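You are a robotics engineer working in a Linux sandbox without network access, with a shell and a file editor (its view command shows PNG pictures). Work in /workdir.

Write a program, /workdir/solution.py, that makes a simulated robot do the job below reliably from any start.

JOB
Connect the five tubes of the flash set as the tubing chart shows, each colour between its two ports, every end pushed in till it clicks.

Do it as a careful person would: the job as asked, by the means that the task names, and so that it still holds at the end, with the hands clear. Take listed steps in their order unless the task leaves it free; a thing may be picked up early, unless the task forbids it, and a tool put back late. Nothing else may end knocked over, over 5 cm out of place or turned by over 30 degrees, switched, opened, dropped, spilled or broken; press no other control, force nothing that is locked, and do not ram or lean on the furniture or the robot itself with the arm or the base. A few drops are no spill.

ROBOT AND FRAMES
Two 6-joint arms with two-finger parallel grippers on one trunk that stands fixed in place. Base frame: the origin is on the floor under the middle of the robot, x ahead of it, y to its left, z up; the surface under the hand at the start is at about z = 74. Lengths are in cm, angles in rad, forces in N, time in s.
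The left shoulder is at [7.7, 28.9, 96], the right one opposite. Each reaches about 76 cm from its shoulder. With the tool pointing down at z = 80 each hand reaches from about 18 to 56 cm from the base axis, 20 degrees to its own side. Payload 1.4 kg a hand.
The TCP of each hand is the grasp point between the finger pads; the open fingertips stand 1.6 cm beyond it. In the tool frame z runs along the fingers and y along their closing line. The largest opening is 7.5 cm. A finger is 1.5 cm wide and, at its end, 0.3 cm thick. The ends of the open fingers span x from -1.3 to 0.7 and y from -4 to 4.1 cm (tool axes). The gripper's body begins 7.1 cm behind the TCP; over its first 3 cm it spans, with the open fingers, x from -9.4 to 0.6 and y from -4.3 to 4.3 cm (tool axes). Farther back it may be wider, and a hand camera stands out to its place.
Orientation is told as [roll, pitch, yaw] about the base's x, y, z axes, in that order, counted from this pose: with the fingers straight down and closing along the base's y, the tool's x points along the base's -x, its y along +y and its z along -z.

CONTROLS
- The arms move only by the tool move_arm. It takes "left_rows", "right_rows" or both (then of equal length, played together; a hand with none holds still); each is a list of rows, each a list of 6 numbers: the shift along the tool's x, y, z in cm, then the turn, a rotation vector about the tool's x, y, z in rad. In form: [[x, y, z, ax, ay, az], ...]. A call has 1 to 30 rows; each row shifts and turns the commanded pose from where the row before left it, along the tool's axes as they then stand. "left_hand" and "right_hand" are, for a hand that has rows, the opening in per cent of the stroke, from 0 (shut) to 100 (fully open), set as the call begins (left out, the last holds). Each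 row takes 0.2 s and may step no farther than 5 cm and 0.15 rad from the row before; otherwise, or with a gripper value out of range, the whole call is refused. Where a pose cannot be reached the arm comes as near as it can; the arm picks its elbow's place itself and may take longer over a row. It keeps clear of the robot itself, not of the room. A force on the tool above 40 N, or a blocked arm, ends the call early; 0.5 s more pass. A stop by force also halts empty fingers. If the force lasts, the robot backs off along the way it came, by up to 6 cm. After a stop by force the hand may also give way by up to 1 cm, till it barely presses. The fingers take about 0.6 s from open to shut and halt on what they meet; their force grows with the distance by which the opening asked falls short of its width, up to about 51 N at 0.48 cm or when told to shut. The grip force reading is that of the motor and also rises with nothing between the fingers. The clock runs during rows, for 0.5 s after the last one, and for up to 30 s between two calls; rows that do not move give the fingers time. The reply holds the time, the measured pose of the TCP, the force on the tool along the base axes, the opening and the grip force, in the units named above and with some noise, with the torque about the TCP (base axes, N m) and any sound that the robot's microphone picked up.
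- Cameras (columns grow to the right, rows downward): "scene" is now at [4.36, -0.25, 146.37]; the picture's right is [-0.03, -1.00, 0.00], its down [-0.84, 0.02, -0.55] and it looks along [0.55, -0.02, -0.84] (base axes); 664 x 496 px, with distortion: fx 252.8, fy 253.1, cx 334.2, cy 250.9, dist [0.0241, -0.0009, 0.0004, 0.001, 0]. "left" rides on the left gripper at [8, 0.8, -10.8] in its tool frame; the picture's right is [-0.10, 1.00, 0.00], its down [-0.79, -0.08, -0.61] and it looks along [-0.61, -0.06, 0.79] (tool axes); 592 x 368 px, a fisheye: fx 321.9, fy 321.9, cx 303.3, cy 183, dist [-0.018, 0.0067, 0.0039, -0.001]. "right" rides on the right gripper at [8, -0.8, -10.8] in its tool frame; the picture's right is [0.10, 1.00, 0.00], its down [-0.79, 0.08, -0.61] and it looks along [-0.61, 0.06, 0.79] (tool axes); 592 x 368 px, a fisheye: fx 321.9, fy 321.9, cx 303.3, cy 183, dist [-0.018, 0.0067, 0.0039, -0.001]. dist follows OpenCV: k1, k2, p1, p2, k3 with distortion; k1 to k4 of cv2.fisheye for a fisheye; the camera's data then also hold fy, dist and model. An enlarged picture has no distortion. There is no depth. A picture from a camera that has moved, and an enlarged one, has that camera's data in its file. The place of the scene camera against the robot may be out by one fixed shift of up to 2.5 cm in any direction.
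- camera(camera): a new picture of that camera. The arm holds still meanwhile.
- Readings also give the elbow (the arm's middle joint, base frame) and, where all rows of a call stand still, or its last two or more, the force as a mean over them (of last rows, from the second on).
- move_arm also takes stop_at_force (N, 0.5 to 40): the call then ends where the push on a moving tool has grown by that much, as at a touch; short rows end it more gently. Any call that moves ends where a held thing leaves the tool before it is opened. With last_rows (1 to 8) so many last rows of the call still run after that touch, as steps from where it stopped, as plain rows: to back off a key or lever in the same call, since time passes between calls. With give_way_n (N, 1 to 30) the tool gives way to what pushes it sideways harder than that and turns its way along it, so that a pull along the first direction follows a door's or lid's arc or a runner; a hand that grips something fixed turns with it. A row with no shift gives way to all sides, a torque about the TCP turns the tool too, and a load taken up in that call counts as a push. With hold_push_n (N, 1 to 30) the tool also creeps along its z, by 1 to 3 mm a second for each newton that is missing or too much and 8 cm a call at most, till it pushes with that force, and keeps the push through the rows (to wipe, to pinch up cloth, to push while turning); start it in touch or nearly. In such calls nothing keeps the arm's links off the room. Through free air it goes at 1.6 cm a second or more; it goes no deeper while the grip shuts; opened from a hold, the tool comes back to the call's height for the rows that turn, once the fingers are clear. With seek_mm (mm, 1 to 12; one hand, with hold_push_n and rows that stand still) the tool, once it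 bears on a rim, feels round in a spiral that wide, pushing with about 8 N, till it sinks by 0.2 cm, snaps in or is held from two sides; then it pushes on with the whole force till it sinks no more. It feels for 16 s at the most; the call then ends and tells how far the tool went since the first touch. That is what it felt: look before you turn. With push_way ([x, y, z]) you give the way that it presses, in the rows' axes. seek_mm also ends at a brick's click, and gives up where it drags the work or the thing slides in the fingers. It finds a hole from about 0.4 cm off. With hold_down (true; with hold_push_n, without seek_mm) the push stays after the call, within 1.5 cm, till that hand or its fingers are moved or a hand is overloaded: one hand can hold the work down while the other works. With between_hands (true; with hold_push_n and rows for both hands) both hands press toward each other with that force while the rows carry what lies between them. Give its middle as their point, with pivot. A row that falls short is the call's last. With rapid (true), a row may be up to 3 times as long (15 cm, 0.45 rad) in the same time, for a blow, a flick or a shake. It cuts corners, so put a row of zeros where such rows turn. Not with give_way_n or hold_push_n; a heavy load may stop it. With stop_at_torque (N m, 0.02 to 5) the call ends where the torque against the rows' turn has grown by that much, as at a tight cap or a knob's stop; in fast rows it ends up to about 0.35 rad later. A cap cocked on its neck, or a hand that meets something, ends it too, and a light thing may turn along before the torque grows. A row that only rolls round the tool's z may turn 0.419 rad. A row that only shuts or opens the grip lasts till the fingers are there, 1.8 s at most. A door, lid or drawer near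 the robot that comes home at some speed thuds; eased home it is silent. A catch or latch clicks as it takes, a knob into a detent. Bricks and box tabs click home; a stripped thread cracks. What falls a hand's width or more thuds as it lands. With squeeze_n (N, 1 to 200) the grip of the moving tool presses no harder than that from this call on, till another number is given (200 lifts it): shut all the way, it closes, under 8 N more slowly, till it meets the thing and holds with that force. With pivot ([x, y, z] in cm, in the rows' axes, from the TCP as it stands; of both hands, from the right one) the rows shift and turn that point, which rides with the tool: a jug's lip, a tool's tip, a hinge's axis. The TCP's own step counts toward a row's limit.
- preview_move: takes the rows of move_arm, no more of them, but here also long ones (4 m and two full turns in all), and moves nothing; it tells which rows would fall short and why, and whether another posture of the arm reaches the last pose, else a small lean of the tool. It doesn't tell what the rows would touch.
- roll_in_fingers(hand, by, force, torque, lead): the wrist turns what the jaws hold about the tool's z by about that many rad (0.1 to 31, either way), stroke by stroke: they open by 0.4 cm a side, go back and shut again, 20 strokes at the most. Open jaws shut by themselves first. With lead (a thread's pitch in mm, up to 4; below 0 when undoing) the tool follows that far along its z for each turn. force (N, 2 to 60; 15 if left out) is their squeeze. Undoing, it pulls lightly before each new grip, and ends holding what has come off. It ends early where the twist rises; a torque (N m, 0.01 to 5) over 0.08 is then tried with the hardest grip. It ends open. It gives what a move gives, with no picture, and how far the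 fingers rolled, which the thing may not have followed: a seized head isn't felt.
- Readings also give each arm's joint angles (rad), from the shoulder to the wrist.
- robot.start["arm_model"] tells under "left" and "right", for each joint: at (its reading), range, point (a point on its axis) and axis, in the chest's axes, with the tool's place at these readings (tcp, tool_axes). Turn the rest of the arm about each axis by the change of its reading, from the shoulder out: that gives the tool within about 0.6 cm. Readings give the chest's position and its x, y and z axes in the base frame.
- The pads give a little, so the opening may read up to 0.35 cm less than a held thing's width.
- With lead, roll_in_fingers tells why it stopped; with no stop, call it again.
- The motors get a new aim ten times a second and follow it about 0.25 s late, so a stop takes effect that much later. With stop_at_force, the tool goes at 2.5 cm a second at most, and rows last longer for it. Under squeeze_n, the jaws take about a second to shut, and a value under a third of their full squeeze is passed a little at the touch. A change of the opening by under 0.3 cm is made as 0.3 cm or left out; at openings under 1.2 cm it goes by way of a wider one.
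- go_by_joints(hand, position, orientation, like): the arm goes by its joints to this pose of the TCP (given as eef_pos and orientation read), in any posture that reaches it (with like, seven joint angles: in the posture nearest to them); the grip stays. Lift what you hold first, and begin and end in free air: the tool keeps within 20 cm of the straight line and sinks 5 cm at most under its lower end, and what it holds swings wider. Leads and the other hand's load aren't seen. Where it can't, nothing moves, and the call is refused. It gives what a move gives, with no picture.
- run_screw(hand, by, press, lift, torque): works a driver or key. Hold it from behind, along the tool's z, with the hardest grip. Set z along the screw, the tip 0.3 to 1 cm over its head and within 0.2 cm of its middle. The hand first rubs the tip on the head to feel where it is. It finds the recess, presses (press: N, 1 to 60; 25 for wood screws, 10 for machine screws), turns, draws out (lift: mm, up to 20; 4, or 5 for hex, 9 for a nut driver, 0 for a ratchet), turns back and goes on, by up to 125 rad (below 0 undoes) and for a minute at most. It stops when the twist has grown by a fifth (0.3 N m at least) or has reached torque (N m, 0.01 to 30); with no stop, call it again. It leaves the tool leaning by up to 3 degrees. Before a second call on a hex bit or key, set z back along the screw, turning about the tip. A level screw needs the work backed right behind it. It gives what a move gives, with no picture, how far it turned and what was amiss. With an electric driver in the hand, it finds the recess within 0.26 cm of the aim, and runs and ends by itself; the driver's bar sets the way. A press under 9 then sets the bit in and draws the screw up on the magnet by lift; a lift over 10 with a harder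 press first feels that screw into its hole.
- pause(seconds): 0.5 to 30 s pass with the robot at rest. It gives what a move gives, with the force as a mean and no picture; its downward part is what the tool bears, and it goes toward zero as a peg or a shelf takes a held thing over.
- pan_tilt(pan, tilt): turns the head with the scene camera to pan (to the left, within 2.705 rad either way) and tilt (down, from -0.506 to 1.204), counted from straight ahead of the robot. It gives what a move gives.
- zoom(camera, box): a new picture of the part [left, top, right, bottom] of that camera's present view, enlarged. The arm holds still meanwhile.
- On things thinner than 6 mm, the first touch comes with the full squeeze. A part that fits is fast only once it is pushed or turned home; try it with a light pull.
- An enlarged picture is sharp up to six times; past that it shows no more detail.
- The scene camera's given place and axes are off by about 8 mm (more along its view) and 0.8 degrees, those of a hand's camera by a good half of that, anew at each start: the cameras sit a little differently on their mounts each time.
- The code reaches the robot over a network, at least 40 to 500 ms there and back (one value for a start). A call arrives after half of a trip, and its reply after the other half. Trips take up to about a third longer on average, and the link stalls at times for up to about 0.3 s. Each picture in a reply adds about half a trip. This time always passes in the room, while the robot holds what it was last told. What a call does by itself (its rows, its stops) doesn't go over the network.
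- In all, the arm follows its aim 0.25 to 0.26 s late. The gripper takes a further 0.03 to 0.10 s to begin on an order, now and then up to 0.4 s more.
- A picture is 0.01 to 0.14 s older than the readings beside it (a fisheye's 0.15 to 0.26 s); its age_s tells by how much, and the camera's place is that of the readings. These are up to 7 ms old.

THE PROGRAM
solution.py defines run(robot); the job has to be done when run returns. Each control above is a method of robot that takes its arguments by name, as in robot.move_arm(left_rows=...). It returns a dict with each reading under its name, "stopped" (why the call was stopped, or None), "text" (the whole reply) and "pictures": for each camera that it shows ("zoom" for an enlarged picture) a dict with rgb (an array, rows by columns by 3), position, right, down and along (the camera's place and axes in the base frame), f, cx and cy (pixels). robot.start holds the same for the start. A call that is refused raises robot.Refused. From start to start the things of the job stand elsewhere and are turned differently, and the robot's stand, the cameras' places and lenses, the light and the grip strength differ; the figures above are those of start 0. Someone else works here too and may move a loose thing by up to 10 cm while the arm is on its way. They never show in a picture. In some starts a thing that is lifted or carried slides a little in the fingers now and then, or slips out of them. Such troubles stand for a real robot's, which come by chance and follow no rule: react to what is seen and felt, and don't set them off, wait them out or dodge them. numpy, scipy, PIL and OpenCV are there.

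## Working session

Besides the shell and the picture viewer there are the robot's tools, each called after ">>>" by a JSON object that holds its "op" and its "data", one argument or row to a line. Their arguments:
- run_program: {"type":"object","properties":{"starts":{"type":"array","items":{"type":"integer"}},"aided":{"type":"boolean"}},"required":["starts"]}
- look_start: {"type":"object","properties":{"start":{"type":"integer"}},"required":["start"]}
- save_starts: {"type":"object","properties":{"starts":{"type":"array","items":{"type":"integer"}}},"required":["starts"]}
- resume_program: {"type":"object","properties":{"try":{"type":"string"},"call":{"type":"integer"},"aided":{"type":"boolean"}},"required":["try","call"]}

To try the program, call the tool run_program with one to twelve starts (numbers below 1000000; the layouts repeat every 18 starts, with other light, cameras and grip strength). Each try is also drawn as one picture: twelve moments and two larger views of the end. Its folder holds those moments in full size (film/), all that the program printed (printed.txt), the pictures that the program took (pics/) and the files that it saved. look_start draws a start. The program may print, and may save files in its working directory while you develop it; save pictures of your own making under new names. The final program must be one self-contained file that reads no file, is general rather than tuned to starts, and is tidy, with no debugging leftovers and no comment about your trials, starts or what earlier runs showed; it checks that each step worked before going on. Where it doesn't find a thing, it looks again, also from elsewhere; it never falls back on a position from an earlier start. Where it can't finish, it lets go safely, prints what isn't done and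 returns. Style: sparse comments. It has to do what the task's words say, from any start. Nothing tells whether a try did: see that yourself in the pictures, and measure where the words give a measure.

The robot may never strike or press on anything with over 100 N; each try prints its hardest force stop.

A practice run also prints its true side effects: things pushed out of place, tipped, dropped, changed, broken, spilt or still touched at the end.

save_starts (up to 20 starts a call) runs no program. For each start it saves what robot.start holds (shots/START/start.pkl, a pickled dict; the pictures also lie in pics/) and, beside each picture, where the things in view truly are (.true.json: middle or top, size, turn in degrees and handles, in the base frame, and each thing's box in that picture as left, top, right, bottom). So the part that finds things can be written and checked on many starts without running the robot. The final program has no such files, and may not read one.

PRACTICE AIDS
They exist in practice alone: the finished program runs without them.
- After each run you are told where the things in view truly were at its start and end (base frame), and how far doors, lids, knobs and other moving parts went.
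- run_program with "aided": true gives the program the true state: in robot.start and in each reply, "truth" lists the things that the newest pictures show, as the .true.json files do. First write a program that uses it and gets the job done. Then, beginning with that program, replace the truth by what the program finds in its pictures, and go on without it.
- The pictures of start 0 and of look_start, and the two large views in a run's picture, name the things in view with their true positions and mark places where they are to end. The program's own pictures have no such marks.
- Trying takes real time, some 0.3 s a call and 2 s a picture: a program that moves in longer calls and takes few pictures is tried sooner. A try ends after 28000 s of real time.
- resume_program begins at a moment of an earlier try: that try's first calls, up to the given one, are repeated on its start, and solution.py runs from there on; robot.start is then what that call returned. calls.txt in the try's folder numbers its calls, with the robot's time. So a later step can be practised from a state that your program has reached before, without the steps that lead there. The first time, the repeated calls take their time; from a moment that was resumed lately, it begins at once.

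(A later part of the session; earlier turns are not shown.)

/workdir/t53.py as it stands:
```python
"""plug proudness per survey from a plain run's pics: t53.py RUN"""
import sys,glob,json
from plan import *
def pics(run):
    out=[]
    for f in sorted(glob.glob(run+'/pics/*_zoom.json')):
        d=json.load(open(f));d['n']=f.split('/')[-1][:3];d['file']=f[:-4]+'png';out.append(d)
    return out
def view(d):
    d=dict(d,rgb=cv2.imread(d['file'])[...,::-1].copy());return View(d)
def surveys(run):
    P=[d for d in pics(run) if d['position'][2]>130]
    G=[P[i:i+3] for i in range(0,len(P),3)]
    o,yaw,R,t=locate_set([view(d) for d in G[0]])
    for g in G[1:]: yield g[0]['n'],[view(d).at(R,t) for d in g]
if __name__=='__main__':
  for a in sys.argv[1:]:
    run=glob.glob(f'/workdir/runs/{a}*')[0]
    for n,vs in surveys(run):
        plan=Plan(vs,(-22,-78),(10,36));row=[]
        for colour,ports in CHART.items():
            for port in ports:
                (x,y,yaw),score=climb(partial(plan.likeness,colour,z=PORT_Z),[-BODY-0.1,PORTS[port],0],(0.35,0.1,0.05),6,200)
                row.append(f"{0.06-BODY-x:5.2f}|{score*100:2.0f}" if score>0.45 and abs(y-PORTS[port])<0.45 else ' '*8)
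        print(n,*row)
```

```bash
cd /workdir && cmp solution.py final_v2.py && echo same && wc solution.py && ls runs/030_start74999 && cat runs/030_start74999/printed.txt && tail -n 5 runs/030_start74999/calls.txt && (python t53.py 030_start74999 2>&1 | tail -n 30)
```

```text
same
 1726 10502 85093 solution.py
calls.txt
film
film.png
pics
printed.txt
solution.py
All five tubes are connected.
715 1402.2 s move_arm
716 1408.0 s move_arm
717 1408.2 s zoom
718 1408.7 s zoom
719 1409.3 s zoom
054                                     -1.97|53                                             
076                                                                                          
131          -0.01|94                   -1.97|53                                             
152          -0.01|94                   -1.98|52 -1.06|45                                    
203 -0.06|89 -0.01|94                   -1.98|54                                             
224 -0.06|88 -0.02|94                   -2.03|52                                             
243 -0.05|88 -0.01|93                   -1.98|53                                             
293 -0.05|88 -0.01|94                   -2.01|52                                     -0.03|97
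341 -0.04|88 -0.01|94                   -2.05|50                            -0.07|96 -0.04|97
360 -0.04|88 -0.01|94                   -1.98|53                            -0.04|97 -0.03|97
409 -0.04|88 -0.01|94          -0.05|97 -2.08|52 -1.06|45                   -0.05|97 -0.04|97
458 -0.04|89 -0.02|94 -0.04|97 -0.05|97 -2.05|49                            -0.08|96 -0.04|97
478 -0.04|88 -0.01|93 -0.04|97 -0.05|97 -1.98|53                            -0.04|97 -0.05|97
496 -0.05|89 -0.01|94 -0.04|97 -0.05|97 -2.01|51                            -0.04|97 -0.03|97
541 -0.05|89 -0.02|94 -0.04|97 -0.06|97 -2.12|49           0.01|89          -0.04|97 -0.03|97
594 -0.06|88 -0.02|94 -0.04|97 -0.04|97 -1.99|46          -0.00|90 -0.01|84 -0.04|97 -0.05|97
614 -0.05|89 -0.01|94 -0.04|97 -0.04|96 -2.07|49          -0.01|88 -0.03|81 -0.04|97 -0.03|97
634 -0.05|89 -0.02|94 -0.04|97 -0.05|97 -1.96|51           0.00|87  0.01|82 -0.03|97 -0.03|97
653 -0.05|89 -0.02|94 -0.05|97 -0.05|97 -2.06|49           0.01|89 -0.01|81 -0.04|97 -0.03|97
670 -0.05|89 -0.01|94 -0.04|97 -0.05|97 -2.06|49           0.01|90 -0.00|80 -0.04|97 -0.04|97
716 -0.04|89 -0.01|94 -0.04|97 -0.05|97 -1.98|52 -0.06|84  0.01|88  0.01|81 -0.04|97 -0.03|97
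777 -0.06|89 -0.01|94 -0.04|97 -0.05|97  0.03|84 -0.06|84  0.02|89  0.03|86 -0.03|97 -0.03|97
```

```bash
cd /workdir && cat solution.py | head -n 420
```

```text
"""Connects the five tubes of the flash set as its tubing chart shows.

The head camera finds the set and the tubes; each hand's camera, looking at the ports, shows where that hand truly is.
Then, one step at a time and with a fresh look after each, a plug is pushed in till it clicks, or a tube is first
moved to where a hand can take its plug.
"""
from collections import Counter
from contextlib import suppress
from dataclasses import dataclass
from functools import partial

import cv2
import numpy as np
from scipy import ndimage
from scipy.optimize import least_squares
from scipy.sparse import coo_matrix, csgraph
from scipy.spatial import cKDTree
from scipy.spatial.transform import Rotation

# Lengths are in cm. The set's frame: x into its front, y to the left from
# the port SOLVENTS A, z up from the bench.
PORTS = {"SOLVENTS A": 0.0, "SOLVENTS B": -5.6, "PUMP A": -12.8, "PUMP B": -18.3,
         "PUMP OUT": -23.8, "DETECTOR IN": -31.0, "DETECTOR OUT": -36.6,
         "COLUMN IN": -44.0, "COLUMN OUT": -49.6, "COLLECT IN": -57.8}
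PORT_Y = np.array(list(PORTS.values()))
MODULES = [(3.2, -8.8), (-9.8, -26.8), (-27.8, -39.8), (-40.8, -52.8), (-53.8, -61.8)]
PORT_Z, RING, BAND, SET_TOP = 2.6, 0.835, (5.2, 6.6), 7.1
BENCH_Z, CLEAR = 74.0, 8.5

HANDS = ("left", "right")
JOINTS = [0, 1, 3, 4, 5, 6]
DOWN = np.diag([-1.0, 1.0, -1.0])
X, Y, Z = np.eye(3)
STROKE = 7.5
TIP = np.array([0.6, 0.0, 1.6])
TIP_HALF = 0.13
STILL = [0.0] * 6
STIFFNESS = 100 * np.array([200, 250, 250, 13.6, 11, 11])  # N cm per rad
PARKED = np.array([-1.1, 0.15, 1.6, 1.39, 1.57, 0.0])
ELBOW_LEAST, BODY_FRONT = 0.55, 20.5


def vec(*v):
    return np.array(v, float)


def rot(v):
    return cv2.Rodrigues(np.asarray(v, float))[0]


def rotvec(R):
    return Rotation.from_matrix(R).as_rotvec()


def unit(v):
    return v / np.linalg.norm(v, axis=-1, keepdims=True)


def skew(v):
    return np.array([[0, -v[2], v[1]], [v[2], 0, -v[0]], [-v[1], v[0], 0]])


def wrap(a):
    return (a + np.pi) % (2 * np.pi) - np.pi


def stack(*parts):
    return np.stack(np.broadcast_arrays(*parts), -1).astype(float)


def flat(points):
    """Points seen from above, as x + i * y."""
    return points[..., 0] + 1j * points[..., 1]


def upright(spots, z):
    return stack(np.real(spots), np.imag(spots), z)


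def towards(yaw):
    return np.exp(1j * yaw)


def heading(yaw):
    return stack(np.cos(yaw), np.sin(yaw), 0)


def attitude(yaw, tilt, lean=0.0):
    """Fingers down, swung forward by tilt, leaning about the heading, turned to yaw."""
    angles = stack(yaw, lean, -tilt)
    return Rotation.from_euler("ZXY", angles.reshape(-1, 3)).as_matrix().reshape(*angles.shape, 3) @ DOWN


class View:
    """A picture with its camera's pose (R, t) in some frame."""

    def __init__(self, pic):
        self.rgb = np.asarray(pic["rgb"])
        self.R = Rotation.from_matrix(np.array([pic["right"], pic["down"], pic["along"]]).T).as_matrix()
        self.t = np.array(pic["position"], float)
        self.f = vec(pic["f"], pic.get("fy", pic["f"]))
        self.c = vec(pic["cx"], pic["cy"])
        self.model, self.dist = pic.get("model"), pic.get("dist")

    def at(self, R, t):
        other = object.__new__(View)
        other.__dict__.update(self.__dict__, R=R, t=t)
        return other

    def project(self, points):
        p = (np.asarray(points, float) - self.t) @ self.R
        k = self.dist
        if self.model == "fisheye":
            r = np.hypot(p[..., 0], p[..., 1]) + 1e-9
            a = np.arctan2(r, p[..., 2])
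            scale = a * (1 + k[0] * a**2 + k[1] * a**4 + k[2] * a**6 + k[3] * a**8) / r
        else:
            scale = 1 / np.maximum(p[..., 2], 1e-3)
            if self.model:
                r2 = np.minimum((p[..., 0]**2 + p[..., 1]**2) * scale**2, 9)
                scale = scale * (1 + k[0] * r2 + k[1] * r2**2)
        return p[..., :2] * scale[..., None] * self.f + self.c

    def rays(self, uv):
        xy = (np.asarray(uv, float) - self.c) / self.f
        return unit(np.concatenate([xy, np.ones_like(xy[..., :1])], -1)) @ self.R.T

    def box(self, points):
        uv = self.project(points)
        size = self.rgb.shape[1::-1]
        lo, hi = np.clip(uv.min(0), 0, size), np.clip(uv.max(0), 0, size)
        return [int(v) for v in (*lo, *np.ceil(hi))]

    def read(self, image, points):
        return sample(image, self.project(points))

    def brightness(self):
        return np.log(cv2.GaussianBlur(self.rgb[..., :2].astype(np.float32).mean(2), (0, 0), 0.8) + 12)


def sample(image, uv):
    uv = np.clip(uv, -9, 9999).astype(np.float32)
    return cv2.remap(image, uv[..., 0], uv[..., 1], cv2.INTER_LINEAR, borderValue=(np.nan,) * 4)


def peaks(score, size, least):
    return np.argwhere((score == cv2.dilate(score, np.ones((size, size)))) & (score > least))


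# ---- the set's front as a landmark ----

def front_edges():
    points, normals = [], []
    for y in PORT_Y:
        for a in np.arange(20) * np.pi / 10:
            n = vec(0, np.cos(a), np.sin(a))
            if n[2] < 0.9:
                points.append(vec(0, y, PORT_Z) + RING * n)
                normals.append(n)
    for left, right in MODULES:
        for y in np.arange(left - 0.6, right + 0.5, -0.5):
            points += [vec(0, y, BAND[0]), vec(0, y, BAND[1])]
            normals += [-Z, Z]
    return np.array(points), np.array(normals)


EDGE_POINTS, EDGE_NORMALS = front_edges()


def on_front(rays, R, t):
    d = rays @ R.T
    return t - d * (t[0] / d[:, 0])[:, None]


def find_rings(view, y_range, z_range, s=8):
    """Dark rings on the plane x = 0, as (y, z, score)."""
    ys, zs = np.arange(*y_range, 1 / s), np.arange(*z_range, 1 / s)
    y, z = np.meshgrid(ys, zs)
    face = view.read(view.brightness(), stack(0, y, z))
    seen = np.isfinite(face)
    dz, dy = np.mgrid[-12:13, -12:13] / s
    r = np.hypot(dy, dz)
    ring = np.clip((r - RING) * s + 0.5, 0, 1).astype(np.float32)
    mask = ((r < 1.35) & (r > 0.4) & (dz < 1.05)).astype(np.float32)
    score = cv2.matchTemplate(np.nan_to_num(face), ring, cv2.TM_CCOEFF_NORMED, mask=mask)
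    score = np.nan_to_num(score, posinf=0, neginf=0)
    score[(cv2.erode(seen.astype(np.uint8), np.ones((21, 21)))[12:-12, 12:-12] == 0) | (score > 1)] = 0
    i, j = peaks(score, 9, 0.7).T
    return np.c_[ys[j + 12], zs[i + 12], score[i, j]]


def match_rings(rings, reach):
    """Pairs (port, ring) of the row of ports that fits the rings best."""
    best, pairs = 0, np.zeros((0, 2), int)
    scale, slope = [a.ravel() for a in np.meshgrid(np.arange(0.88, 1.125, 0.01), np.arange(-0.12, 0.125, 0.015))]
    for ring in rings:
        for y in PORT_Y:
            shift = np.linalg.norm(ring[:2] - [y, PORT_Z])
            if shift > reach:
                continue
            row = ring[:2] + np.stack([np.outer(scale, PORT_Y - y), np.outer(slope, PORT_Y - y)], -1)
            dist = np.linalg.norm(row[:, :, None] - rings[:, :2], axis=-1)
            near, which = dist.min(2), dist.argmin(2)
            value = (rings[which, 2] * np.clip(1 - near / 0.6, 0, 1)).sum(1) - 0.3 * shift / reach
            k = value.argmax()
            if value[k] > best:
                best, pairs = value[k], np.c_[np.arange(len(PORT_Y)), which[k]][near[k] < 0.6]
    return pairs


def pose_from_rings(view, rings, pairs, spread):
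    rays = (np.c_[np.zeros(len(pairs)), rings[pairs[:, 1], :2]] - view.t) @ view.R
    ports = np.c_[PORT_Y[pairs[:, 0]], np.full(len(pairs), PORT_Z)]

    def misfit(x):
        hit = on_front(rays, rot(x[3:]) @ view.R, view.t + x[:3])
        return np.r_[(hit[:, 1:] - ports).ravel() / 0.08, x / np.repeat(spread, 3)]

    x = least_squares(misfit, np.zeros(6)).x
    return view.at(rot(x[3:]) @ view.R, view.t + x[:3])


def fit_front(views, prior, spread, ranges=(0.5, 0.3, 0.15, 0.1)):
    """Camera pose from the edges of rings and bands in views that share it.

    Gives R, t, the information that the edges hold, and how many of them fit."""
    R, t = views[0].R, views[0].t
    images = [v.brightness() for v in views]
    for reach in ranges:
        steps = np.linspace(-reach - 0.06, reach + 0.06, 41)
        step = steps[1] - steps[0]
        w = max(1, round(0.06 / step))
        found = []
        for view, image in zip(views, images):
            profile = view.at(R, t).read(image, EDGE_POINTS[:, None] + steps[:, None] * EDGE_NORMALS[:, None])
            rise = np.nan_to_num(profile[:, 2 * w:] - profile[:, :-2 * w])
            i, j = np.arange(len(rise)), rise.argmax(1)
            good = (rise[i, j] > 0.12) & (j > 0) & (j < rise.shape[1] - 1) & np.isfinite(profile).all(1)
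            j = np.clip(j, 1, rise.shape[1] - 2)
            a, b, c = rise[i, j - 1], rise[i, j], rise[i, j + 1]
            offset = steps[j + w] + step * 0.5 * (a - c) / np.minimum(a - 2 * b + c, -1e-6)
            found.append(np.c_[i, offset][good])
        index, offset = np.vstack(found).T
        if len(index) < 12:
            return R, t, np.zeros((6, 6)), 0
        points, normals = EDGE_POINTS[index.astype(int)], EDGE_NORMALS[index.astype(int)]
        rays = (points + offset[:, None] * normals - t) @ R

        def miss(x):
            return ((on_front(rays, rot(x[3:]) @ R, t + x[:3]) - points) * normals).sum(1)

        def misfit(x):
            e = miss(x) / (reach / 3)
            away = np.r_[t + x[:3] - prior.t, rotvec(rot(x[3:]) @ R @ prior.R.T)]
            return np.r_[np.sign(e) * np.sqrt(np.log1p(e * e)), away / np.repeat(spread, 3)]

        x = least_squares(misfit, np.zeros(6)).x
        fits = np.abs(miss(x)) < 0.04
        slope = np.array([(miss(x + d) - miss(x))[fits] / 1e-4 for d in 1e-4 * np.eye(6)])
        R, t = rot(x[3:]) @ R, t + x[:3]
    return R, t, slope @ slope.T / 0.04**2, int(fits.sum())


def sight_front(view, reach, spread):
    """fit_front for one view whose pose may be out by reach at the front."""
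    fits = [(view.R, view.t, np.zeros((6, 6)), 0)]
    for nearer in np.linspace(-0.8, 0.8, 1 + 2 * int(reach / 2)) * reach:
        guess = view.at(view.R, view.t + nearer * X)
        rings = find_rings(guess, (-68, 10), (-7, 12))
        pairs = match_rings(rings, reach)
        if len(pairs) > 1:
            fits.append(fit_front([pose_from_rings(guess, rings, pairs, spread)], view, spread))
    return max(fits, key=lambda fit: fit[3])


def find_fingertips(views, gap):
    """Shift of the hand camera on its mount, from views given in the tool's frame."""
    view = views[0]
    backlit = np.sort([v.rgb.astype(np.float32).max(2) for v in views], 0)[-2]
    rays, tips = [], []
    for side in (-1, 1):
        tip = TIP + side * (gap / 2 + TIP_HALF) * Y
        half = 1.5 * view.f[0] / np.linalg.norm(tip - view.t)
        steps = np.arange(-half, half, 0.25)
        uv = view.project(tip) + np.stack(np.meshgrid(steps, steps), -1)
        patch = sample(backlit, uv)
        dark, bright = np.percentile(patch, [3, 60])
        labels, _ = ndimage.label(ndimage.binary_opening(patch < dark + 0.4 * (bright - dark), iterations=2))
        finger = labels == np.bincount(labels[labels > 0]).argmax()
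        point = uv[finger]
        rays.append(view.rays(point[point[:, 1] < point[:, 1].min() + half * 0.05].mean(0)))
        tips.append(tip)
    across = [np.eye(3) - np.outer(r, r) for r in rays]
    return np.linalg.solve(sum(across), sum(a @ p for a, p in zip(across, tips))) - view.t


# ---- arms ----

class Chain:
    """Kinematics of one arm in the base frame."""

    def __init__(self, start, hand):
        model, chest = start["arm_model"][hand], np.array(start["chest position"])
        self.at = np.array(model["at"])[JOINTS]
        self.low, self.high = np.array(model["range"])[JOINTS].T
        self.low[2] = ELBOW_LEAST
        self.points = np.array(model["point"])[JOINTS] + chest
        self.axes = unit(np.array(model["axis"])[JOINTS])
        self.tcp = np.array(model["tcp"]) + chest
        self.tool = Rotation.from_matrix(np.array(model["tool_axes"]).T).as_matrix()
        self.bearing = np.arctan2(-self.axes[1, 0], self.axes[1, 1])
        wrist = self.points[5] + self.axes[5] * ((self.points[4] - self.points[5]) @ self.axes[5])
        self.wrist = (wrist - self.tcp) @ self.tool
        self.links = [self.in_plane(v, self.bearing) for v in np.diff([*self.points[:4], wrist], axis=0)]
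        self.senses = np.sign([self.axes[0, 2], 1, 1, 1, self.axes[4] @ heading(self.bearing),
                               self.axes[5] @ self.tool[:, 2]])

    def forward(self, q):
        R, t = np.eye(3), np.zeros(3)
        points, axes = np.empty((6, 3)), np.empty((6, 3))
        for i in range(6):
            points[i], axes[i] = R @ self.points[i] + t, R @ self.axes[i]
            R = R @ rot(self.axes[i] * (q[i] - self.at[i]))
            t = points[i] - R @ self.points[i]
        return R @ self.tcp + t, R @ self.tool, points, axes

    @staticmethod
    def in_plane(v, bearing):
        """A vector as reach + i * height, in the upright plane of the arm."""
        return (v * heading(bearing)).sum(-1) + 1j * v[..., 2]

    def inverse(self, p, R):
        """The joint angles for poses, with the elbow up; it is straight for a pose too far away."""
        wrist, along = p + R @ self.wrist - self.points[0], R[..., 2]
        bearing = np.arctan2(wrist[..., 1], wrist[..., 0])
        shoulder, upper, fore, link = self.links
        pitch = np.angle(link / self.in_plane(along, bearing))
        span = self.in_plane(wrist, bearing) - shoulder - link * towards(-pitch)
        rise = np.arccos(np.clip((abs(upper)**2 + abs(span)**2 - abs(fore)**2) / (2 * abs(upper * span)), -1, 1))
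        elbow = abs(upper) * towards(np.angle(span) + rise)
        first, second = np.angle(upper / elbow), np.angle(fore / (span - elbow))
        across = heading(bearing + np.pi / 2)
        hinge = (np.cross(along, across)[..., None] * R).sum(-2)
        roll = np.angle(flat(heading(self.bearing) @ self.tool) / flat(hinge))
        swivel = np.arcsin((along * across).sum(-1)) - np.arcsin(self.tool[:, 2] @ heading(self.bearing + np.pi / 2))
        change = stack(bearing - self.bearing, first, second - first, pitch - second, swivel, roll)
        return wrap(self.at + self.senses * change)

    def weight(self, q):
        """Rough gravity torques (N m), by which the joints sag."""
        _, R, points, axes = self.forward(q)
        centres = [points[1], points[1:3].mean(0), points[2:4].mean(0), points[4], points[5], points[5] + 3 * R[:, 2]]
        moments = vec(0, 1.2, 1.0, 0.35, 0.35, 0.6)[:, None] * 0.0981
        return np.array([np.cross((moments * (centres - points[i]))[i:].sum(0), -Z) @ axes[i] for i in range(6)])


class Calibration:
    """Where the set stands, and how each arm's true pose differs from its readings.

    x: the set's origin and yaw; then for each hand its joints' offsets, their sag
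    under load, and a small shift and turn of the hand itself."""

    ARM_SPREAD = np.r_[[0.02, 0.02, 0.02, 0.04, 0.03, 0.03], [1e-5, 0.002, 0.002, 0.012, 0.012, 1e-5],
                       [0.1] * 3, [0.006] * 3]

    def __init__(self, chains, origin, yaw):
        self.chains, self.sightings = chains, []
        self.prior = np.r_[origin[:2], BENCH_Z, yaw, np.zeros(36)]
        self.spread = np.r_[2.5, 2.5, 0.4, 0.015, self.ARM_SPREAD, self.ARM_SPREAD]
        self.x = self.prior.copy()

    @staticmethod
    def part(hand):
        return slice(4, 22) if hand == "left" else slice(22, 40)

    def true_pose(self, hand, p, R, q):
        """The hand's pose in the set's frame, from its readings."""
        chain, x = self.chains[hand], self.x[self.part(hand)]
        p0, R0 = chain.forward(q)[:2]
        p1, R1 = chain.forward(q + x[:6] + x[6:12] * chain.weight(q))[:2]
        p, R = p1 + R1 @ R0.T @ (p - p0), R1 @ R0.T @ R
        back = rot(-self.x[3] * Z)
        return back @ (p + R @ x[12:15] - self.x[:3]), back @ R @ rot(x[15:])

    def sightings_of(self, hand):
        return [sighting for sighting in self.sightings if sighting[0] == hand]

    def in_base(self, p, R):
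        turn = rot(self.x[3] * Z)
        return p @ turn.T + self.x[:3], turn @ R

    def add(self, hand, reading, mount, R, t, information):
        loose = np.diag(np.repeat([0.07, 0.003], 3)**2)
        weight = information @ np.linalg.inv(np.eye(6) + loose @ information)
        self.sightings.append((hand, reading, mount, R, t, weight))
        for _ in range(3):
            normal, pull = np.diag(self.spread**-2), (self.prior - self.x) / self.spread**2
            for sighting in self.sightings:
                error, jac, weight = self.linearise(*sighting)
                trust = 1 / max(1, np.sqrt(abs(error @ weight @ error)) / 5)
                normal += trust * jac.T @ weight @ jac
                pull += trust * jac.T @ weight @ error
            self.x += np.linalg.solve(normal, pull)

    def linearise(self, hand, reading, mount, R, t, weight):
        p, turned = self.true_pose(hand, *reading)
        camera = p + turned @ mount[1]
        back = rot(-self.x[3] * Z)
        _, _, points, axes = self.chains[hand].forward(reading[2])
        points, axes = (points - self.x[:3]) @ back.T, axes @ back.T
        joints = np.vstack([np.cross(axes, camera - points).T, axes.T])
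        jac = np.zeros((6, 40))
        jac[:3, :3], jac[:, 3] = -back, -np.r_[np.cross(Z, camera), Z]
        jac[:, self.part(hand)] = np.c_[joints, joints * self.chains[hand].weight(reading[2]),
                                        np.vstack([turned, np.zeros((3, 3))]),
                                        np.vstack([skew(p - camera) @ turned, turned])]
        return np.r_[t - camera, rotvec(R @ (turned @ mount[0]).T)], jac, weight


def rows_between(p0, R0, p1, R1, step, turn):
```

View /workdir/runs/030_start74999/film.png

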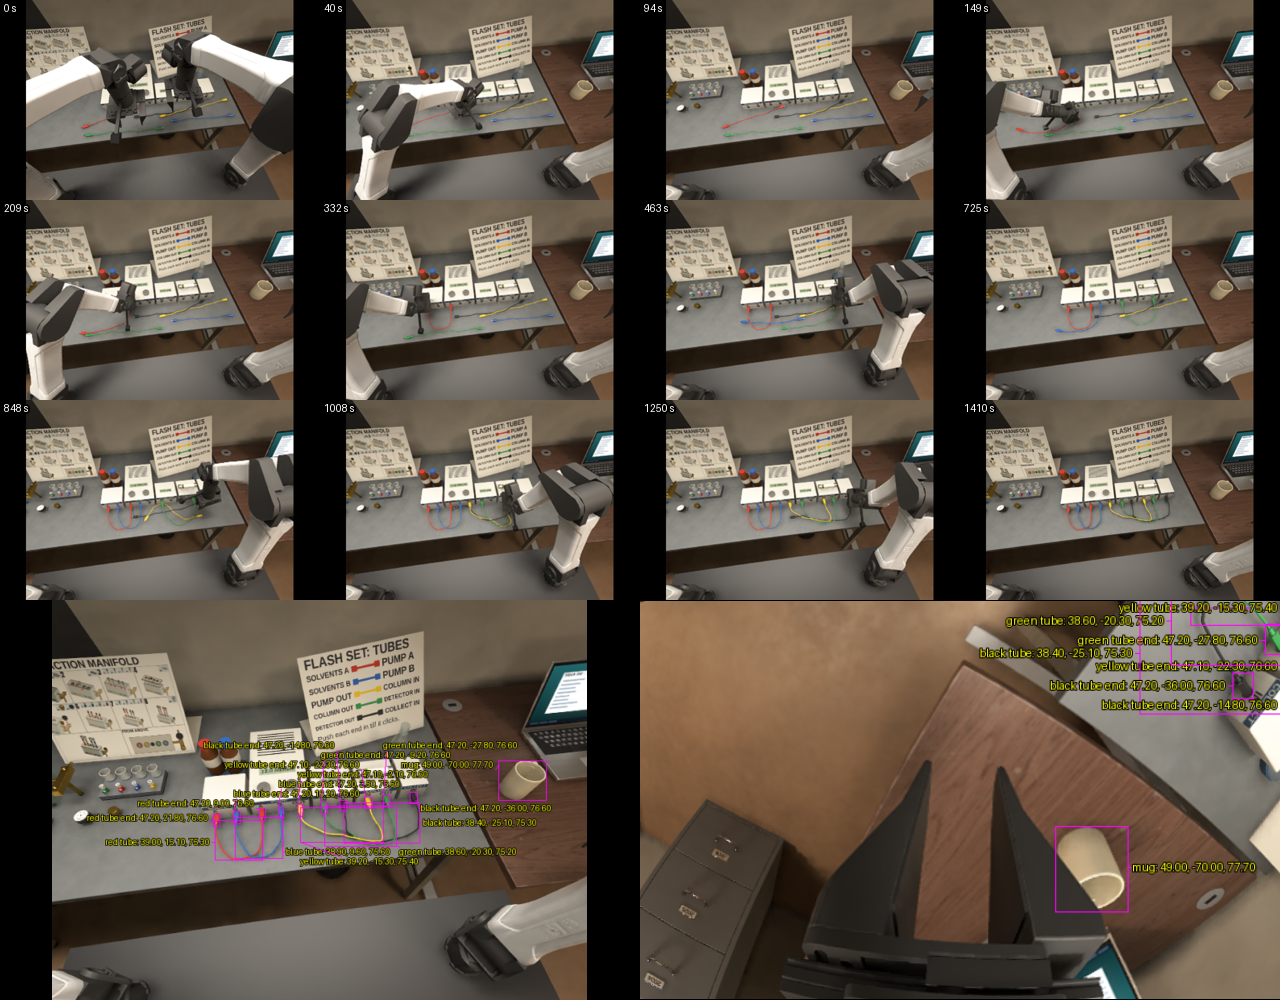

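```bash
cd /workdir && sed -n 420,900p solution.py
```

```text
def rows_between(p0, R0, p1, R1, step, turn):
    spin = rotvec(R0.T @ R1)
    n = int(max(1, np.ceil(np.linalg.norm(p1 - p0) / step), np.ceil(np.linalg.norm(spin) / turn)))
    return [np.r_[(R0 @ rot(spin * i / n)).T @ (p1 - p0) / n, spin / n].tolist() for i in range(n)]


def frame(pose):
    """The TCP's place and axes for a pose: the fingertips' x, y, z, then yaw, tilt, lean."""
    R = attitude(pose[..., 3], pose[..., 4], pose[..., 5])
    return pose[..., :3] - R @ TIP, R


def raised(pose, z):
    return np.where(np.arange(6) == 2, z, pose)


class Halted(Exception):
    """A step did not go as planned."""


class Arm:
    def __init__(self, rig, hand):
        self.rig, self.hand = rig, hand
        self.side = 1 if hand == "left" else -1
        self.chain = Chain(rig.state, hand)
        self.aim = self.reading()[:2]
        self.goal, self.shut = None, False
        self.fisheye = self.in_tool(rig.state["pictures"][hand])
        self.shift = np.zeros(3)

    def sense(self, name):
        return np.array(self.rig.state[f"{self.hand}_{name}"], float)

    def reading(self):
        R = Rotation.from_euler("xyz", self.sense("orientation")).as_matrix() @ DOWN
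        return self.sense("eef_pos"), R, self.sense("joint angles")[JOINTS]

    def frame(self):
        return self.rig.calibration.true_pose(self.hand, *self.reading())

    def pose(self):
        p, R = self.frame()
        back, lean, yaw = Rotation.from_matrix(R @ DOWN).as_euler("yxz")
        return np.r_[p + R @ TIP, yaw, -back, lean]

    def tip(self):
        return self.pose()[:3]

    def in_tool(self, picture):
        view, (p, R, _) = View(picture), self.reading()
        return view.at(R.T @ view.R, R.T @ (view.t - p))

    def mount(self):
        return self.fisheye.R, self.fisheye.t + self.shift

    def look(self, box):
        """An enlarged picture, with its camera in the hand's frame."""
        return View(self.rig.zoom(self.hand, box)).at(*self.mount())

    def look_at(self, point, half):
        corners = point + half * (np.array([[-1, -1, 0], [-1, 1, 0], [1, -1, 0], [1, 1, 0]]) @ self.fisheye.R.T)
        return self.look(self.fisheye.at(*self.mount()).box(corners))

    def in_set(self, view):
        p, R = self.frame()
        return view.at(R @ view.R, p + R @ view.t)

    def reaches(self, pose, margin=0.07):
        calibration = self.rig.calibration
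        p, R = calibration.in_base(*frame(pose))
        q = self.chain.inverse(p, R) - calibration.x[calibration.part(self.hand)][:6]
        return ((np.minimum(q - self.chain.low, self.chain.high - q).min(-1) > margin)
                & ((p + R @ self.fisheye.t)[..., 0] > BODY_FRONT))

    def solve(self, pose):
        """The reading at which the hand truly has this pose."""
        calibration = self.rig.calibration
        p, R = want_p, want_R = calibration.in_base(*frame(pose))
        for _ in range(3):
            got_p, got_R = calibration.in_base(*calibration.true_pose(self.hand, p, R, self.chain.inverse(p, R)))
            p, R = p + want_p - got_p, want_R @ got_R.T @ R
        return p, R

    def play(self, rows, gap=None, **options):
        if gap is not None:
            options[f"{self.hand}_hand"], self.shut = float(np.clip(100 * gap / STROKE, 0, 100)), gap == 0
        for i in range(0, len(rows), 30):
            reply = self.rig.call("move_arm", **{f"{self.hand}_rows": rows[i:i + 30]}, **options)
            trouble = reply["stopped"] or next((key for key in reply if "out of reach" in key), None)
            if trouble:
                self.aim = self.reading()[:2]
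                self.goal = None if self.goal is None else self.pose()
                raise Halted(trouble)

    def drive(self, aims, step=4.0, turn=0.13, rest=0, **options):
        """Through poses given as readings."""
        rows = []
        for aim in aims:
            rows += rows_between(*self.aim, *aim, step, turn)
            self.aim = aim
        self.play(rows + [STILL] * rest, **options)

    def move(self, *poses, **options):
        """Through true poses of the set's frame."""
        aims = []
        for pose in poses:
            legs = 1 + int(np.abs(pose - self.goal)[3:].max() / 0.6)
            aims += [self.solve(between) for between in np.linspace(self.goal, pose, legs + 1)[1:]]
            self.goal = pose
        self.drive(aims, **options)

    def swing(self, end):
        """Aims that lead to these joint angles: the arm draws in high, turns, and reaches out again."""
        start = self.chain.inverse(*self.aim)
        drawn = [np.r_[q[0], PARKED[1:3], np.clip(q[1:4].sum() - PARKED[1:3].sum(), 1.0, 1.4), q[4:]]
                 for q in (start, end)]
        aims = []
        for a, b in zip([start, *drawn], [*drawn, end]):
            steps = int(max(np.abs(b - a).max(), np.abs(b - a)[[0, 4, 5]].sum() / 1.2) / 0.12 + 0.9)
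            aims += [self.chain.forward(q)[:2] for q in np.linspace(a, b, steps + 1)[1:]]
        return aims

    def reach_out(self, pose, gap):
        above = self.solve(raised(pose, max(pose[2], CLEAR)))
        self.goal = pose
        self.drive([*self.swing(self.chain.inverse(*above)), self.solve(pose)], 4.9, 0.148, rest=2, gap=gap)

    def park(self):
        if self.goal is not None and self.tip()[2] < CLEAR:
            self.move(np.r_[self.tip()[:2], CLEAR, self.goal[3:]], step=2.5)
        self.drive(self.swing(PARKED), 4.9, 0.148, rest=1)
        self.goal = None

    def nudge(self, shift, turn=np.eye(3), **options):
        """A small step from the present aim, along the set's axes."""
        axes = rot(self.rig.calibration.x[3] * Z)
        self.drive([(self.aim[0] + axes @ shift, axes @ turn @ axes.T @ self.aim[1])], **options)

    def settle(self, within=0.07, tries=3):
        """Works off what the soft joints leave undone."""
        p, R = frame(self.goal)
        for _ in range(tries):
            here, turned = self.frame()
            if np.linalg.norm(p - here) < within and np.linalg.norm(rotvec(R @ turned.T)) < 0.02:
                break
            self.nudge(0.8 * np.clip(p - here, -1.5, 1.5), R @ turned.T, rest=1)
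            if np.linalg.norm(self.sense("contact_force")) > 20:
                raise Halted("the hand is caught on something")

    def touch_down(self):
        """Lowers the fingertips until they bear lightly on something; gives their height."""
        self.nudge((0.85 - self.tip()[2]) * Z, step=0.4, rest=2, stop_at_force=22)
        idle = min(self.sense("mean force")[2], 5)
        aside = 0.6 * (self.goal[:3] - self.tip()) * (1, 1, 0)
        for _ in range(8):
            height = self.tip()[2]
            self.nudge(aside - 0.22 * Z, rest=2)
            short, aside = 0.22 - (height - self.tip()[2]), 0 * aside
            if self.sense("mean force")[2] > idle + (2.5 if short > 0.11 else 8):
                break
        return self.tip()[2]

    def grip(self, gap):
        self.play([STILL] * 4, gap=gap)
        return float(self.sense("finger_gap"))

    def press(self, aim, point, force):
        """Aims past a pose by as much as the joints yield when that point of the tool exerts the force."""
        q = self.reading()[2]
        p, R, points, axes = self.chain.forward(q)
        bent_p, bent_R = self.chain.forward(q + np.cross(axes, p + R @ point - points) @ force / STIFFNESS)[:2]
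        self.drive([(aim[0] + bent_p - p, bent_R @ R.T @ aim[1])], step=0.5, rest=2)


class Rig:
    def __init__(self, robot):
        self.robot, self.state = robot, robot.start
        self.arms = [Arm(self, hand) for hand in HANDS]
        self.calibration = None
        self.sounds = []

    def call(self, name, **arguments):
        try:
            reply = getattr(self.robot, name)(**arguments)
        except self.robot.Refused as refusal:
            for arm in self.arms:
                arm.aim = arm.reading()[:2]
            raise Halted(f"{name} was refused: {refusal}") from refusal
        if "left_eef_pos" in reply:
            self.state = reply
        if reply.get("heard"):
            self.sounds.append(str(reply["heard"]))
        return reply

    def clicked(self):
        return any("snap" in sound or "click" in sound for sound in self.sounds)

    def zoom(self, camera, box):
        return self.call("zoom", camera=camera, box=box)["pictures"]["zoom"]


# ---- the bench as the cameras show it ----

def on_level(eye, points, z):
    """Where the rays from the eye through the points meet the level z."""
    rays = points - eye
    return eye + rays * ((z - eye[2]) / rays[..., 2])[..., None]


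def locate_set(views):
    """The set's origin and yaw in the base frame and the camera's pose in the set's frame, or None."""
    guess = vec(50, 28, BENCH_Z)
    views = [v.at(v.R, v.t - guess) for v in views]
    rings = np.vstack([find_rings(v, (-90, 32), (-16, 20)) for v in views])
    spots = on_level(views[0].t, np.c_[0 * rings[:, 0], rings[:, :2]], PORT_Z)
    pairs = match_rings(np.c_[spots[:, 1], spots[:, 0] + PORT_Z, rings[:, 2]], 30)
    if len(pairs) < 7:
        return None
    along, origin = np.polyfit(PORT_Y[pairs[:, 0]], spots[pairs[:, 1]], 1)
    yaw = np.arctan2(-along[0], along[1])
    origin = origin - PORT_Z * Z
    back = rot(-yaw * Z)
    prior = views[0].at(back @ views[0].R, back @ (views[0].t - origin))
    hits = on_front((spots - views[0].t) @ views[0].R, prior.R, prior.t)
    rough = pose_from_rings(prior, hits[:, 1:], pairs, (1.5, 0.015))
    R, t, _, count = fit_front([v.at(rough.R, rough.t) for v in views], prior, (1.5, 0.015))
    return (guess + views[0].t - back.T @ t, yaw, R, t) if count > 60 else None


def climb(score, start, spread, rounds=7, count=150):
    """Cross-entropy search for the highest score near start."""
    random = np.random.default_rng(0)
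    best, scatter = np.array(start, float), np.diag(np.square(spread))
    for _ in range(rounds):
        trials = np.vstack([best, random.multivariate_normal(best, scatter, count)])
        values = score(trials)
        elite = trials[np.argsort(-values)[:count // 8]]
        best, scatter = elite[:5].mean(0), 0.7 * np.cov(elite.T) + 0.3 * scatter
    return best, score(best[None])[0]


CHART = {"red": ("SOLVENTS A", "PUMP A"), "blue": ("SOLVENTS B", "PUMP B"), "black": ("DETECTOR OUT", "COLLECT IN"),
         "yellow": ("PUMP OUT", "COLUMN IN"), "green": ("DETECTOR IN", "COLUMN OUT")}
LENGTHS = {"red": 32, "blue": 32, "green": 38, "yellow": 39.5, "black": 40.5}
PROUD = 0.11
HUES = {"red": 0.57, "yellow": 1.43, "green": 2.9, "blue": -2.04}
RADIUS, BODY, NOSE, BOOT = 0.65, 1.3, 2.2, 2.3  # of a plug, from its middle


def grid(*axes):
    return np.stack(np.meshgrid(*axes, indexing="ij"), -1).reshape(-1, len(axes))


def ramp(value, low, high):
    return np.clip((value - low) / (high - low), 0, 1)


def plug_outline():
    """Spots on a plug's outline as (along, across, bulge of an end face), their normals and weights."""
    parts = []
    for side in (-1, 1):
        out = vec(0, side, 0)
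        parts += [(vec(u, 0.7 * side, 0), out, 1.0) for u in np.linspace(-1.1, 1.1, 7)]
        parts += [(vec(u, r * side, 0), out, 0.7) for u, r in ((-1.9, 0.37), (-2.2, 0.31), (-2.7, 0.25), (-3.2, 0.25))]
        parts += [(vec(u, 0.25 * side, 0), out, -0.7) for u in (2.7, 3.2)]
        parts += [(vec(BODY, v * side, np.sqrt(0.49 - v * v)), X, 1.0) for v in (0.15, 0.36, 0.52)]
        parts += [(vec(-BODY, v * side, -np.sqrt(0.49 - v * v)), -X, 1.0) for v in (0.56,)]
    points, normals, weights = map(np.array, zip(*parts))
    return points, normals, weights / weights[weights > 0].sum()


OUTLINE, OUTLINE_NORMALS, OUTLINE_WEIGHTS = plug_outline()
INSIDE = grid(np.linspace(-1.1, 1.1, 6), [-0.45, -0.15, 0.15, 0.45], [0])


def spaced(line, step):
    """Evenly spaced spots along a line, about a step apart."""
    run = np.r_[0, np.abs(np.diff(line)).cumsum()]
    return np.interp(np.linspace(0, run[-1], max(2, round(run[-1] / step) + 1)), run, line)


@dataclass
class Plug:
    centre: complex
    yaw: float
    score: float = 1.0

    def at(self, ahead):
        return self.centre + ahead * towards(self.yaw)


@dataclass
class Tube:
    colour: str
    spots: np.ndarray  # 0.5 cm apart, from the middle of one plug to that of the other
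    ends: list  # each a loose Plug, the name of a port, or None where the end does not show
    covers: list  # (spot, colour) wherever another tube lies over this one

    def turned(self):
        return Tube(self.colour, self.spots[::-1], self.ends[::-1], self.covers)

    def from_loose_ends(self):
        return [tube for tube in (self, self.turned()) if not isinstance(tube.ends[0], str)]

    @property
    def anchored(self):
        return any(isinstance(end, str) for end in self.ends)

    def outline(self):
        body = flat(grid(np.linspace(-1.0, NOSE, 8), [-0.4, 0.4]))
        return np.concatenate([spaced(self.spots, 0.25), *[end.at(body) for end in self.ends if isinstance(end, Plug)]])


class Plan:
    """The bench from above: for each colour, how surely each spot shows it."""

    SCALE = 10

    def __init__(self, views, low, high):
        self.eye, self.low = views[0].t, np.array(low, float)
        self.x, self.y = np.meshgrid(*[np.arange(a, b, 1 / self.SCALE) for a, b in zip(low, high)], indexing="ij")
        points = np.stack([self.x, self.y, np.full_like(self.x, RADIUS)], -1)
        layers = np.array([v.read(v.rgb.astype(np.float32), points) for v in views])
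        seen = np.isfinite(layers).sum(0)
        rgb = (np.nan_to_num(layers).sum(0) / np.maximum(seen, 1)).astype(np.float32)
        light, seen = np.log(rgb + 10), seen[..., 0] > 0
        ahead = seen & (self.x < -0.5)
        light -= np.median(light[ahead if ahead.any() else seen], 0)
        self.plain = seen & (np.ptp(light, axis=-1) < 0.15) & (np.abs(light).max(-1) < 0.5)
        light[~seen] = 0
        ground = np.where((self.plain & ahead)[..., None], light, np.nan)[::4, ::4]
        blank = np.isnan(ground[..., 0])
        ground = ground[tuple(ndimage.distance_transform_edt(blank, return_indices=True)[1])]
        ground = ndimage.median_filter(np.nan_to_num(ground), (11, 11, 1))
        light -= cv2.resize(ground, light.shape[1::-1])
        a, b = light[..., 0] - light[..., 1], light[..., :2].mean(-1) - light[..., 2]
        hue, chroma = np.arctan2(b, a), np.hypot(a, b)
        self.shows = {c: ramp(chroma, 0.15, 0.45) * ramp(np.abs(wrap(hue - h)), 0.5, 0.3) for c, h in HUES.items()}
        bleached = ramp(rgb[..., :2].min(-1), 220, 234) * ramp(light[..., :2].mean(-1), 0.06, 0.14) * (self.x < 3)
        self.shows["yellow"] = np.maximum(self.shows["yellow"], bleached)
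        self.shows["black"] = ramp(light.max(-1), -0.06, -0.26) * ramp(chroma, 0.3, 0.15)
        self.ink = dict(self.shows, black=-1.5 * np.minimum(light.max(-1), 0))
        disc = cv2.getStructuringElement(cv2.MORPH_ELLIPSE, (11, 11))
        self.solid = dict(self.shows, black=cv2.morphologyEx(self.shows["black"], cv2.MORPH_CLOSE, disc))
        near = cv2.dilate(np.max([self.shows[c] for c in HUES], 0), np.ones((5, 5)))
        sure = dict(self.shows, black=ramp(self.ink["black"], 0.7, 1.0) * (1 - near))
        self.others = {c: np.max([sure[o] for o in sure if o != c], 0) for c in sure}
        dark = ramp(self.ink["black"], 0.35, 0.8)
        self.tubes = dict({c: self.shows[c] * (1 - dark) for c in HUES}, black=dark)

    def bench_edges(self):
        """The x of the bench's near edge and the y of its right one."""
        rows, columns = self.plain[:, np.abs(self.y[0] + 30) < 30], self.plain[np.abs(self.x[:, 0] + 8) < 7]
        cells = [np.cumsum(share - 0.4).argmin() + 1 for share in (rows.mean(1), columns.mean(0))]
        return self.low + vec(*cells) / self.SCALE

    def read(self, image, points):
        cells = (points[..., :2] - self.low) * self.SCALE
        return np.nan_to_num(sample(image, cells[..., ::-1].reshape(-1, cells.shape[-2], 2))).reshape(cells.shape[:-1])

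    def likeness(self, colour, poses, z=RADIUS):
        """How much each (x, y, yaw) looks like a level plug of this colour."""
        centre = np.c_[poses[:, :2], np.full(len(poses), z)]
        axis = np.c_[np.cos(poses[:, 2]), np.sin(poses[:, 2]), 0 * poses[:, 2]]
        sight = unit(centre - self.eye)
        across = unit(np.cross(axis, sight))
        end_on = (axis * sight).sum(1)[:, None]
        bulge = (axis - end_on * sight) * np.abs(end_on) / np.sqrt(1 - end_on**2)
        frame = np.stack([axis, across, bulge], 1)

        def at(image, spots):
            return self.read(image, on_level(self.eye, centre[:, None] + spots @ frame, RADIUS))

        step, ink = 0.14 * OUTLINE_NORMALS, self.ink[colour]
        edges = np.tanh(2 * np.maximum(at(ink, OUTLINE - step) - at(ink, OUTLINE + step), 0))
        return 0.75 * edges @ OUTLINE_WEIGHTS + 0.25 * at(self.solid[colour], INSIDE).mean(1)

    def plugs(self, colour, allowed):
        """The likeliest plugs of a colour that have their middle on an allowed spot."""
        thick = (cv2.GaussianBlur(self.solid[colour], (0, 0), 0.4 * self.SCALE) > 0.6) & allowed
        spots = self.low + np.argwhere(thick[::2, ::2]) * 2 / self.SCALE
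        if not len(spots):
            return []
        yaws = np.arange(32) * np.pi / 16
        scores = np.array([self.likeness(colour, np.c_[spots, np.full(len(spots), yaw)]) for yaw in yaws])
        best, found = scores.max(0), []
        while best.max() > 0.4 and len(found) < 6:
            k = best.argmax()
            pose, score = climb(lambda p: self.likeness(colour, p), [*spots[k], yaws[scores[:, k].argmax()]],
                                (0.15, 0.15, 0.1), 4, 100)
            found.append(Plug(flat(pose), wrap(pose[2]), score))
            offset = (spots - spots[k]) @ rot(pose[2] * Z)[:2, :2]
            best[(np.abs(offset) < (3.0, 1.0)).all(1)] = 0
        return sorted(found, key=lambda p: -p.score)

    def trace(self, colour, allowed, start=None, end=None):
        """Spots 0.5 cm apart along a tube from start, up to end or as far as it shows."""
        own = (cv2.GaussianBlur(self.tubes[colour], (0, 0), 0.12 * self.SCALE) * allowed)[::2, ::2].ravel()
        cost = 1 / (0.02 + own**2 + 0.12 * self.others[colour][::2, ::2].ravel())
        spots = (self.x + 1j * self.y)[::2, ::2].ravel()
        cell = np.arange(len(own)).reshape(self.x[::2, ::2].shape)
        a = np.r_[cell[:-1, :-1], cell[:-1, :-1], cell[:-1, :-1], cell[1:, :-1]].ravel()
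        b = np.r_[cell[1:, :-1], cell[:-1, 1:], cell[1:, 1:], cell[:-1, 1:]].ravel()
        graph = coo_matrix(((cost[a] + cost[b]) / 2 * np.abs(spots[a] - spots[b]), (a, b)), (len(own),) * 2)
        first = own.argmax() if start is None else np.abs(spots - start).argmin()
        total, before = csgraph.dijkstra(graph, False, first, return_predecessors=True)
        farthest = np.where((own > 0.6) & (total < 150), total, -1).argmax()
        path = [farthest if end is None else np.abs(spots - end).argmin()]
        while before[path[-1]] >= 0:
            path.append(before[path[-1]])
        if len(path) < 15 or end is None and own[path[0]] < 0.6:
            return spots[:0]
        return spaced(ndimage.gaussian_filter1d(spots[path[::-1]], 1.5, mode="nearest"), 0.5)


class Layout:
    """Which ports are filled, how the tubes run, and which lies over which."""

    def __init__(self, plan, edges, believed):
        beside = ((plan.y > MODULES[0][0] + 0.6) & (plan.y < 26)) | (plan.y < MODULES[-1][1] - 0.6)
        self.bench = (plan.x > edges[0]) & (plan.y > edges[1]) & ((plan.x < -0.4) | beside)
        self.plan, self.filled, self.tubes, self.lines = plan, {}, [], {}
        for colour, ports in CHART.items():
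            for port in ports:
                self.inspect(colour, port, believed)
            left_in = [port for port in ports if port in self.filled]
            if len(left_in) == 1 and all(port in believed for port in ports):
                self.filled[left_in[0]] = max(self.filled[left_in[0]], 2 * PROUD)
            self.follow(colour)
        for tube in self.tubes:
            tube.covers += self.covers(tube)

    def inspect(self, colour, port, believed):
        """Notes a plug in this port, with the farthest that it has stood out since it was last pushed."""
        (x, y, yaw), score = climb(partial(self.plan.likeness, colour, z=PORT_Z), [-BODY - 0.1, PORTS[port], 0],
                                   (0.35, 0.1, 0.05), 6, 200)
        out, least = 0.06 - BODY - x, 0.45 if port in believed else 0.75
        if score > least and -0.4 < out < 1.1 and abs(y - PORTS[port]) < 0.45 and abs(yaw) < 0.35:
            self.filled[port] = max(out if score > 0.7 else 0.0, believed.get(port, 0.0))

    def follow(self, colour):
        plan, allowed, length = self.plan, self.bench.copy(), LENGTHS[colour] - 2 * BOOT
        ends, boots = [port for port in CHART[colour] if port in self.filled], []
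        for port in ends:
            middle, boot = flat(on_level(plan.eye, stack([-BODY, -BODY - BOOT], PORTS[port], PORT_Z), RADIUS))
            allowed &= np.abs(plan.x + 1j * plan.y - middle) > 2.0
            boots.append(boot)
        for plug in plan.plugs(colour, allowed) if len(ends) < 2 else []:
            if len(ends) == 2 or plug.score < 0.6:
                break
            boot = plug.at(-BOOT)
            if (plug.score > 0.8 or not ends
                    or abs(len(plan.trace(colour, self.bench, boots[0], boot)) / 2 - length) < 4):
                ends.append(plug)
                boots.append(boot)
        line = plan.trace(colour, self.bench, *(boots or plan.trace(colour, self.bench)[-1:]))
        line = line if len(ends) == 2 else line[:int(2 * length)]
        if len(line) < 6:
            return
        ends += [None] * (2 - len(ends))
        height, middles, run = 0.25, [], np.arange(len(line)) / 2
        for end, part, far in zip(ends, (line, line[::-1]), (run, run[::-1])):
            if isinstance(end, str):
                height = height + (PORT_Z - 0.25) * np.cos(ramp(far, 0, 11) * np.pi / 2)**2
                middles.append(complex(-BODY, PORTS[end]))
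            else:
                height = height + (RADIUS - 0.25) * ramp(far, 4, 0)
                middles.append(end.centre if end else part[0] + BOOT * towards(np.angle(part[0] - part[3])))
        spots = np.r_[middles[0], flat(on_level(plan.eye, upright(line, RADIUS), height)), middles[1]]
        self.lines[colour] = line
        self.tubes.append(Tube(colour, spaced(spots, 0.5), ends, []))

    def covers(self, tube):
        noses = [[end.at(NOSE)] if isinstance(end, Plug) else [] for end in tube.ends]
        line = spaced(np.r_[noses[0], self.lines[tube.colour], noses[1]], 0.125)
        shows = {colour: self.plan.read(self.plan.tubes[colour], upright(line, 0)) for colour in self.lines}
        for colour, other in self.lines.items():
            near = np.abs(line[:, None] - other).min(1) < 2.5
            labels, count = ndimage.label(ndimage.binary_closing(
                near & (shows[tube.colour] < 0.35) & (shows[colour] > 0.6), np.ones(7)))
            yield from ((line[labels == k + 1].mean(), colour) for k in range(count))
```

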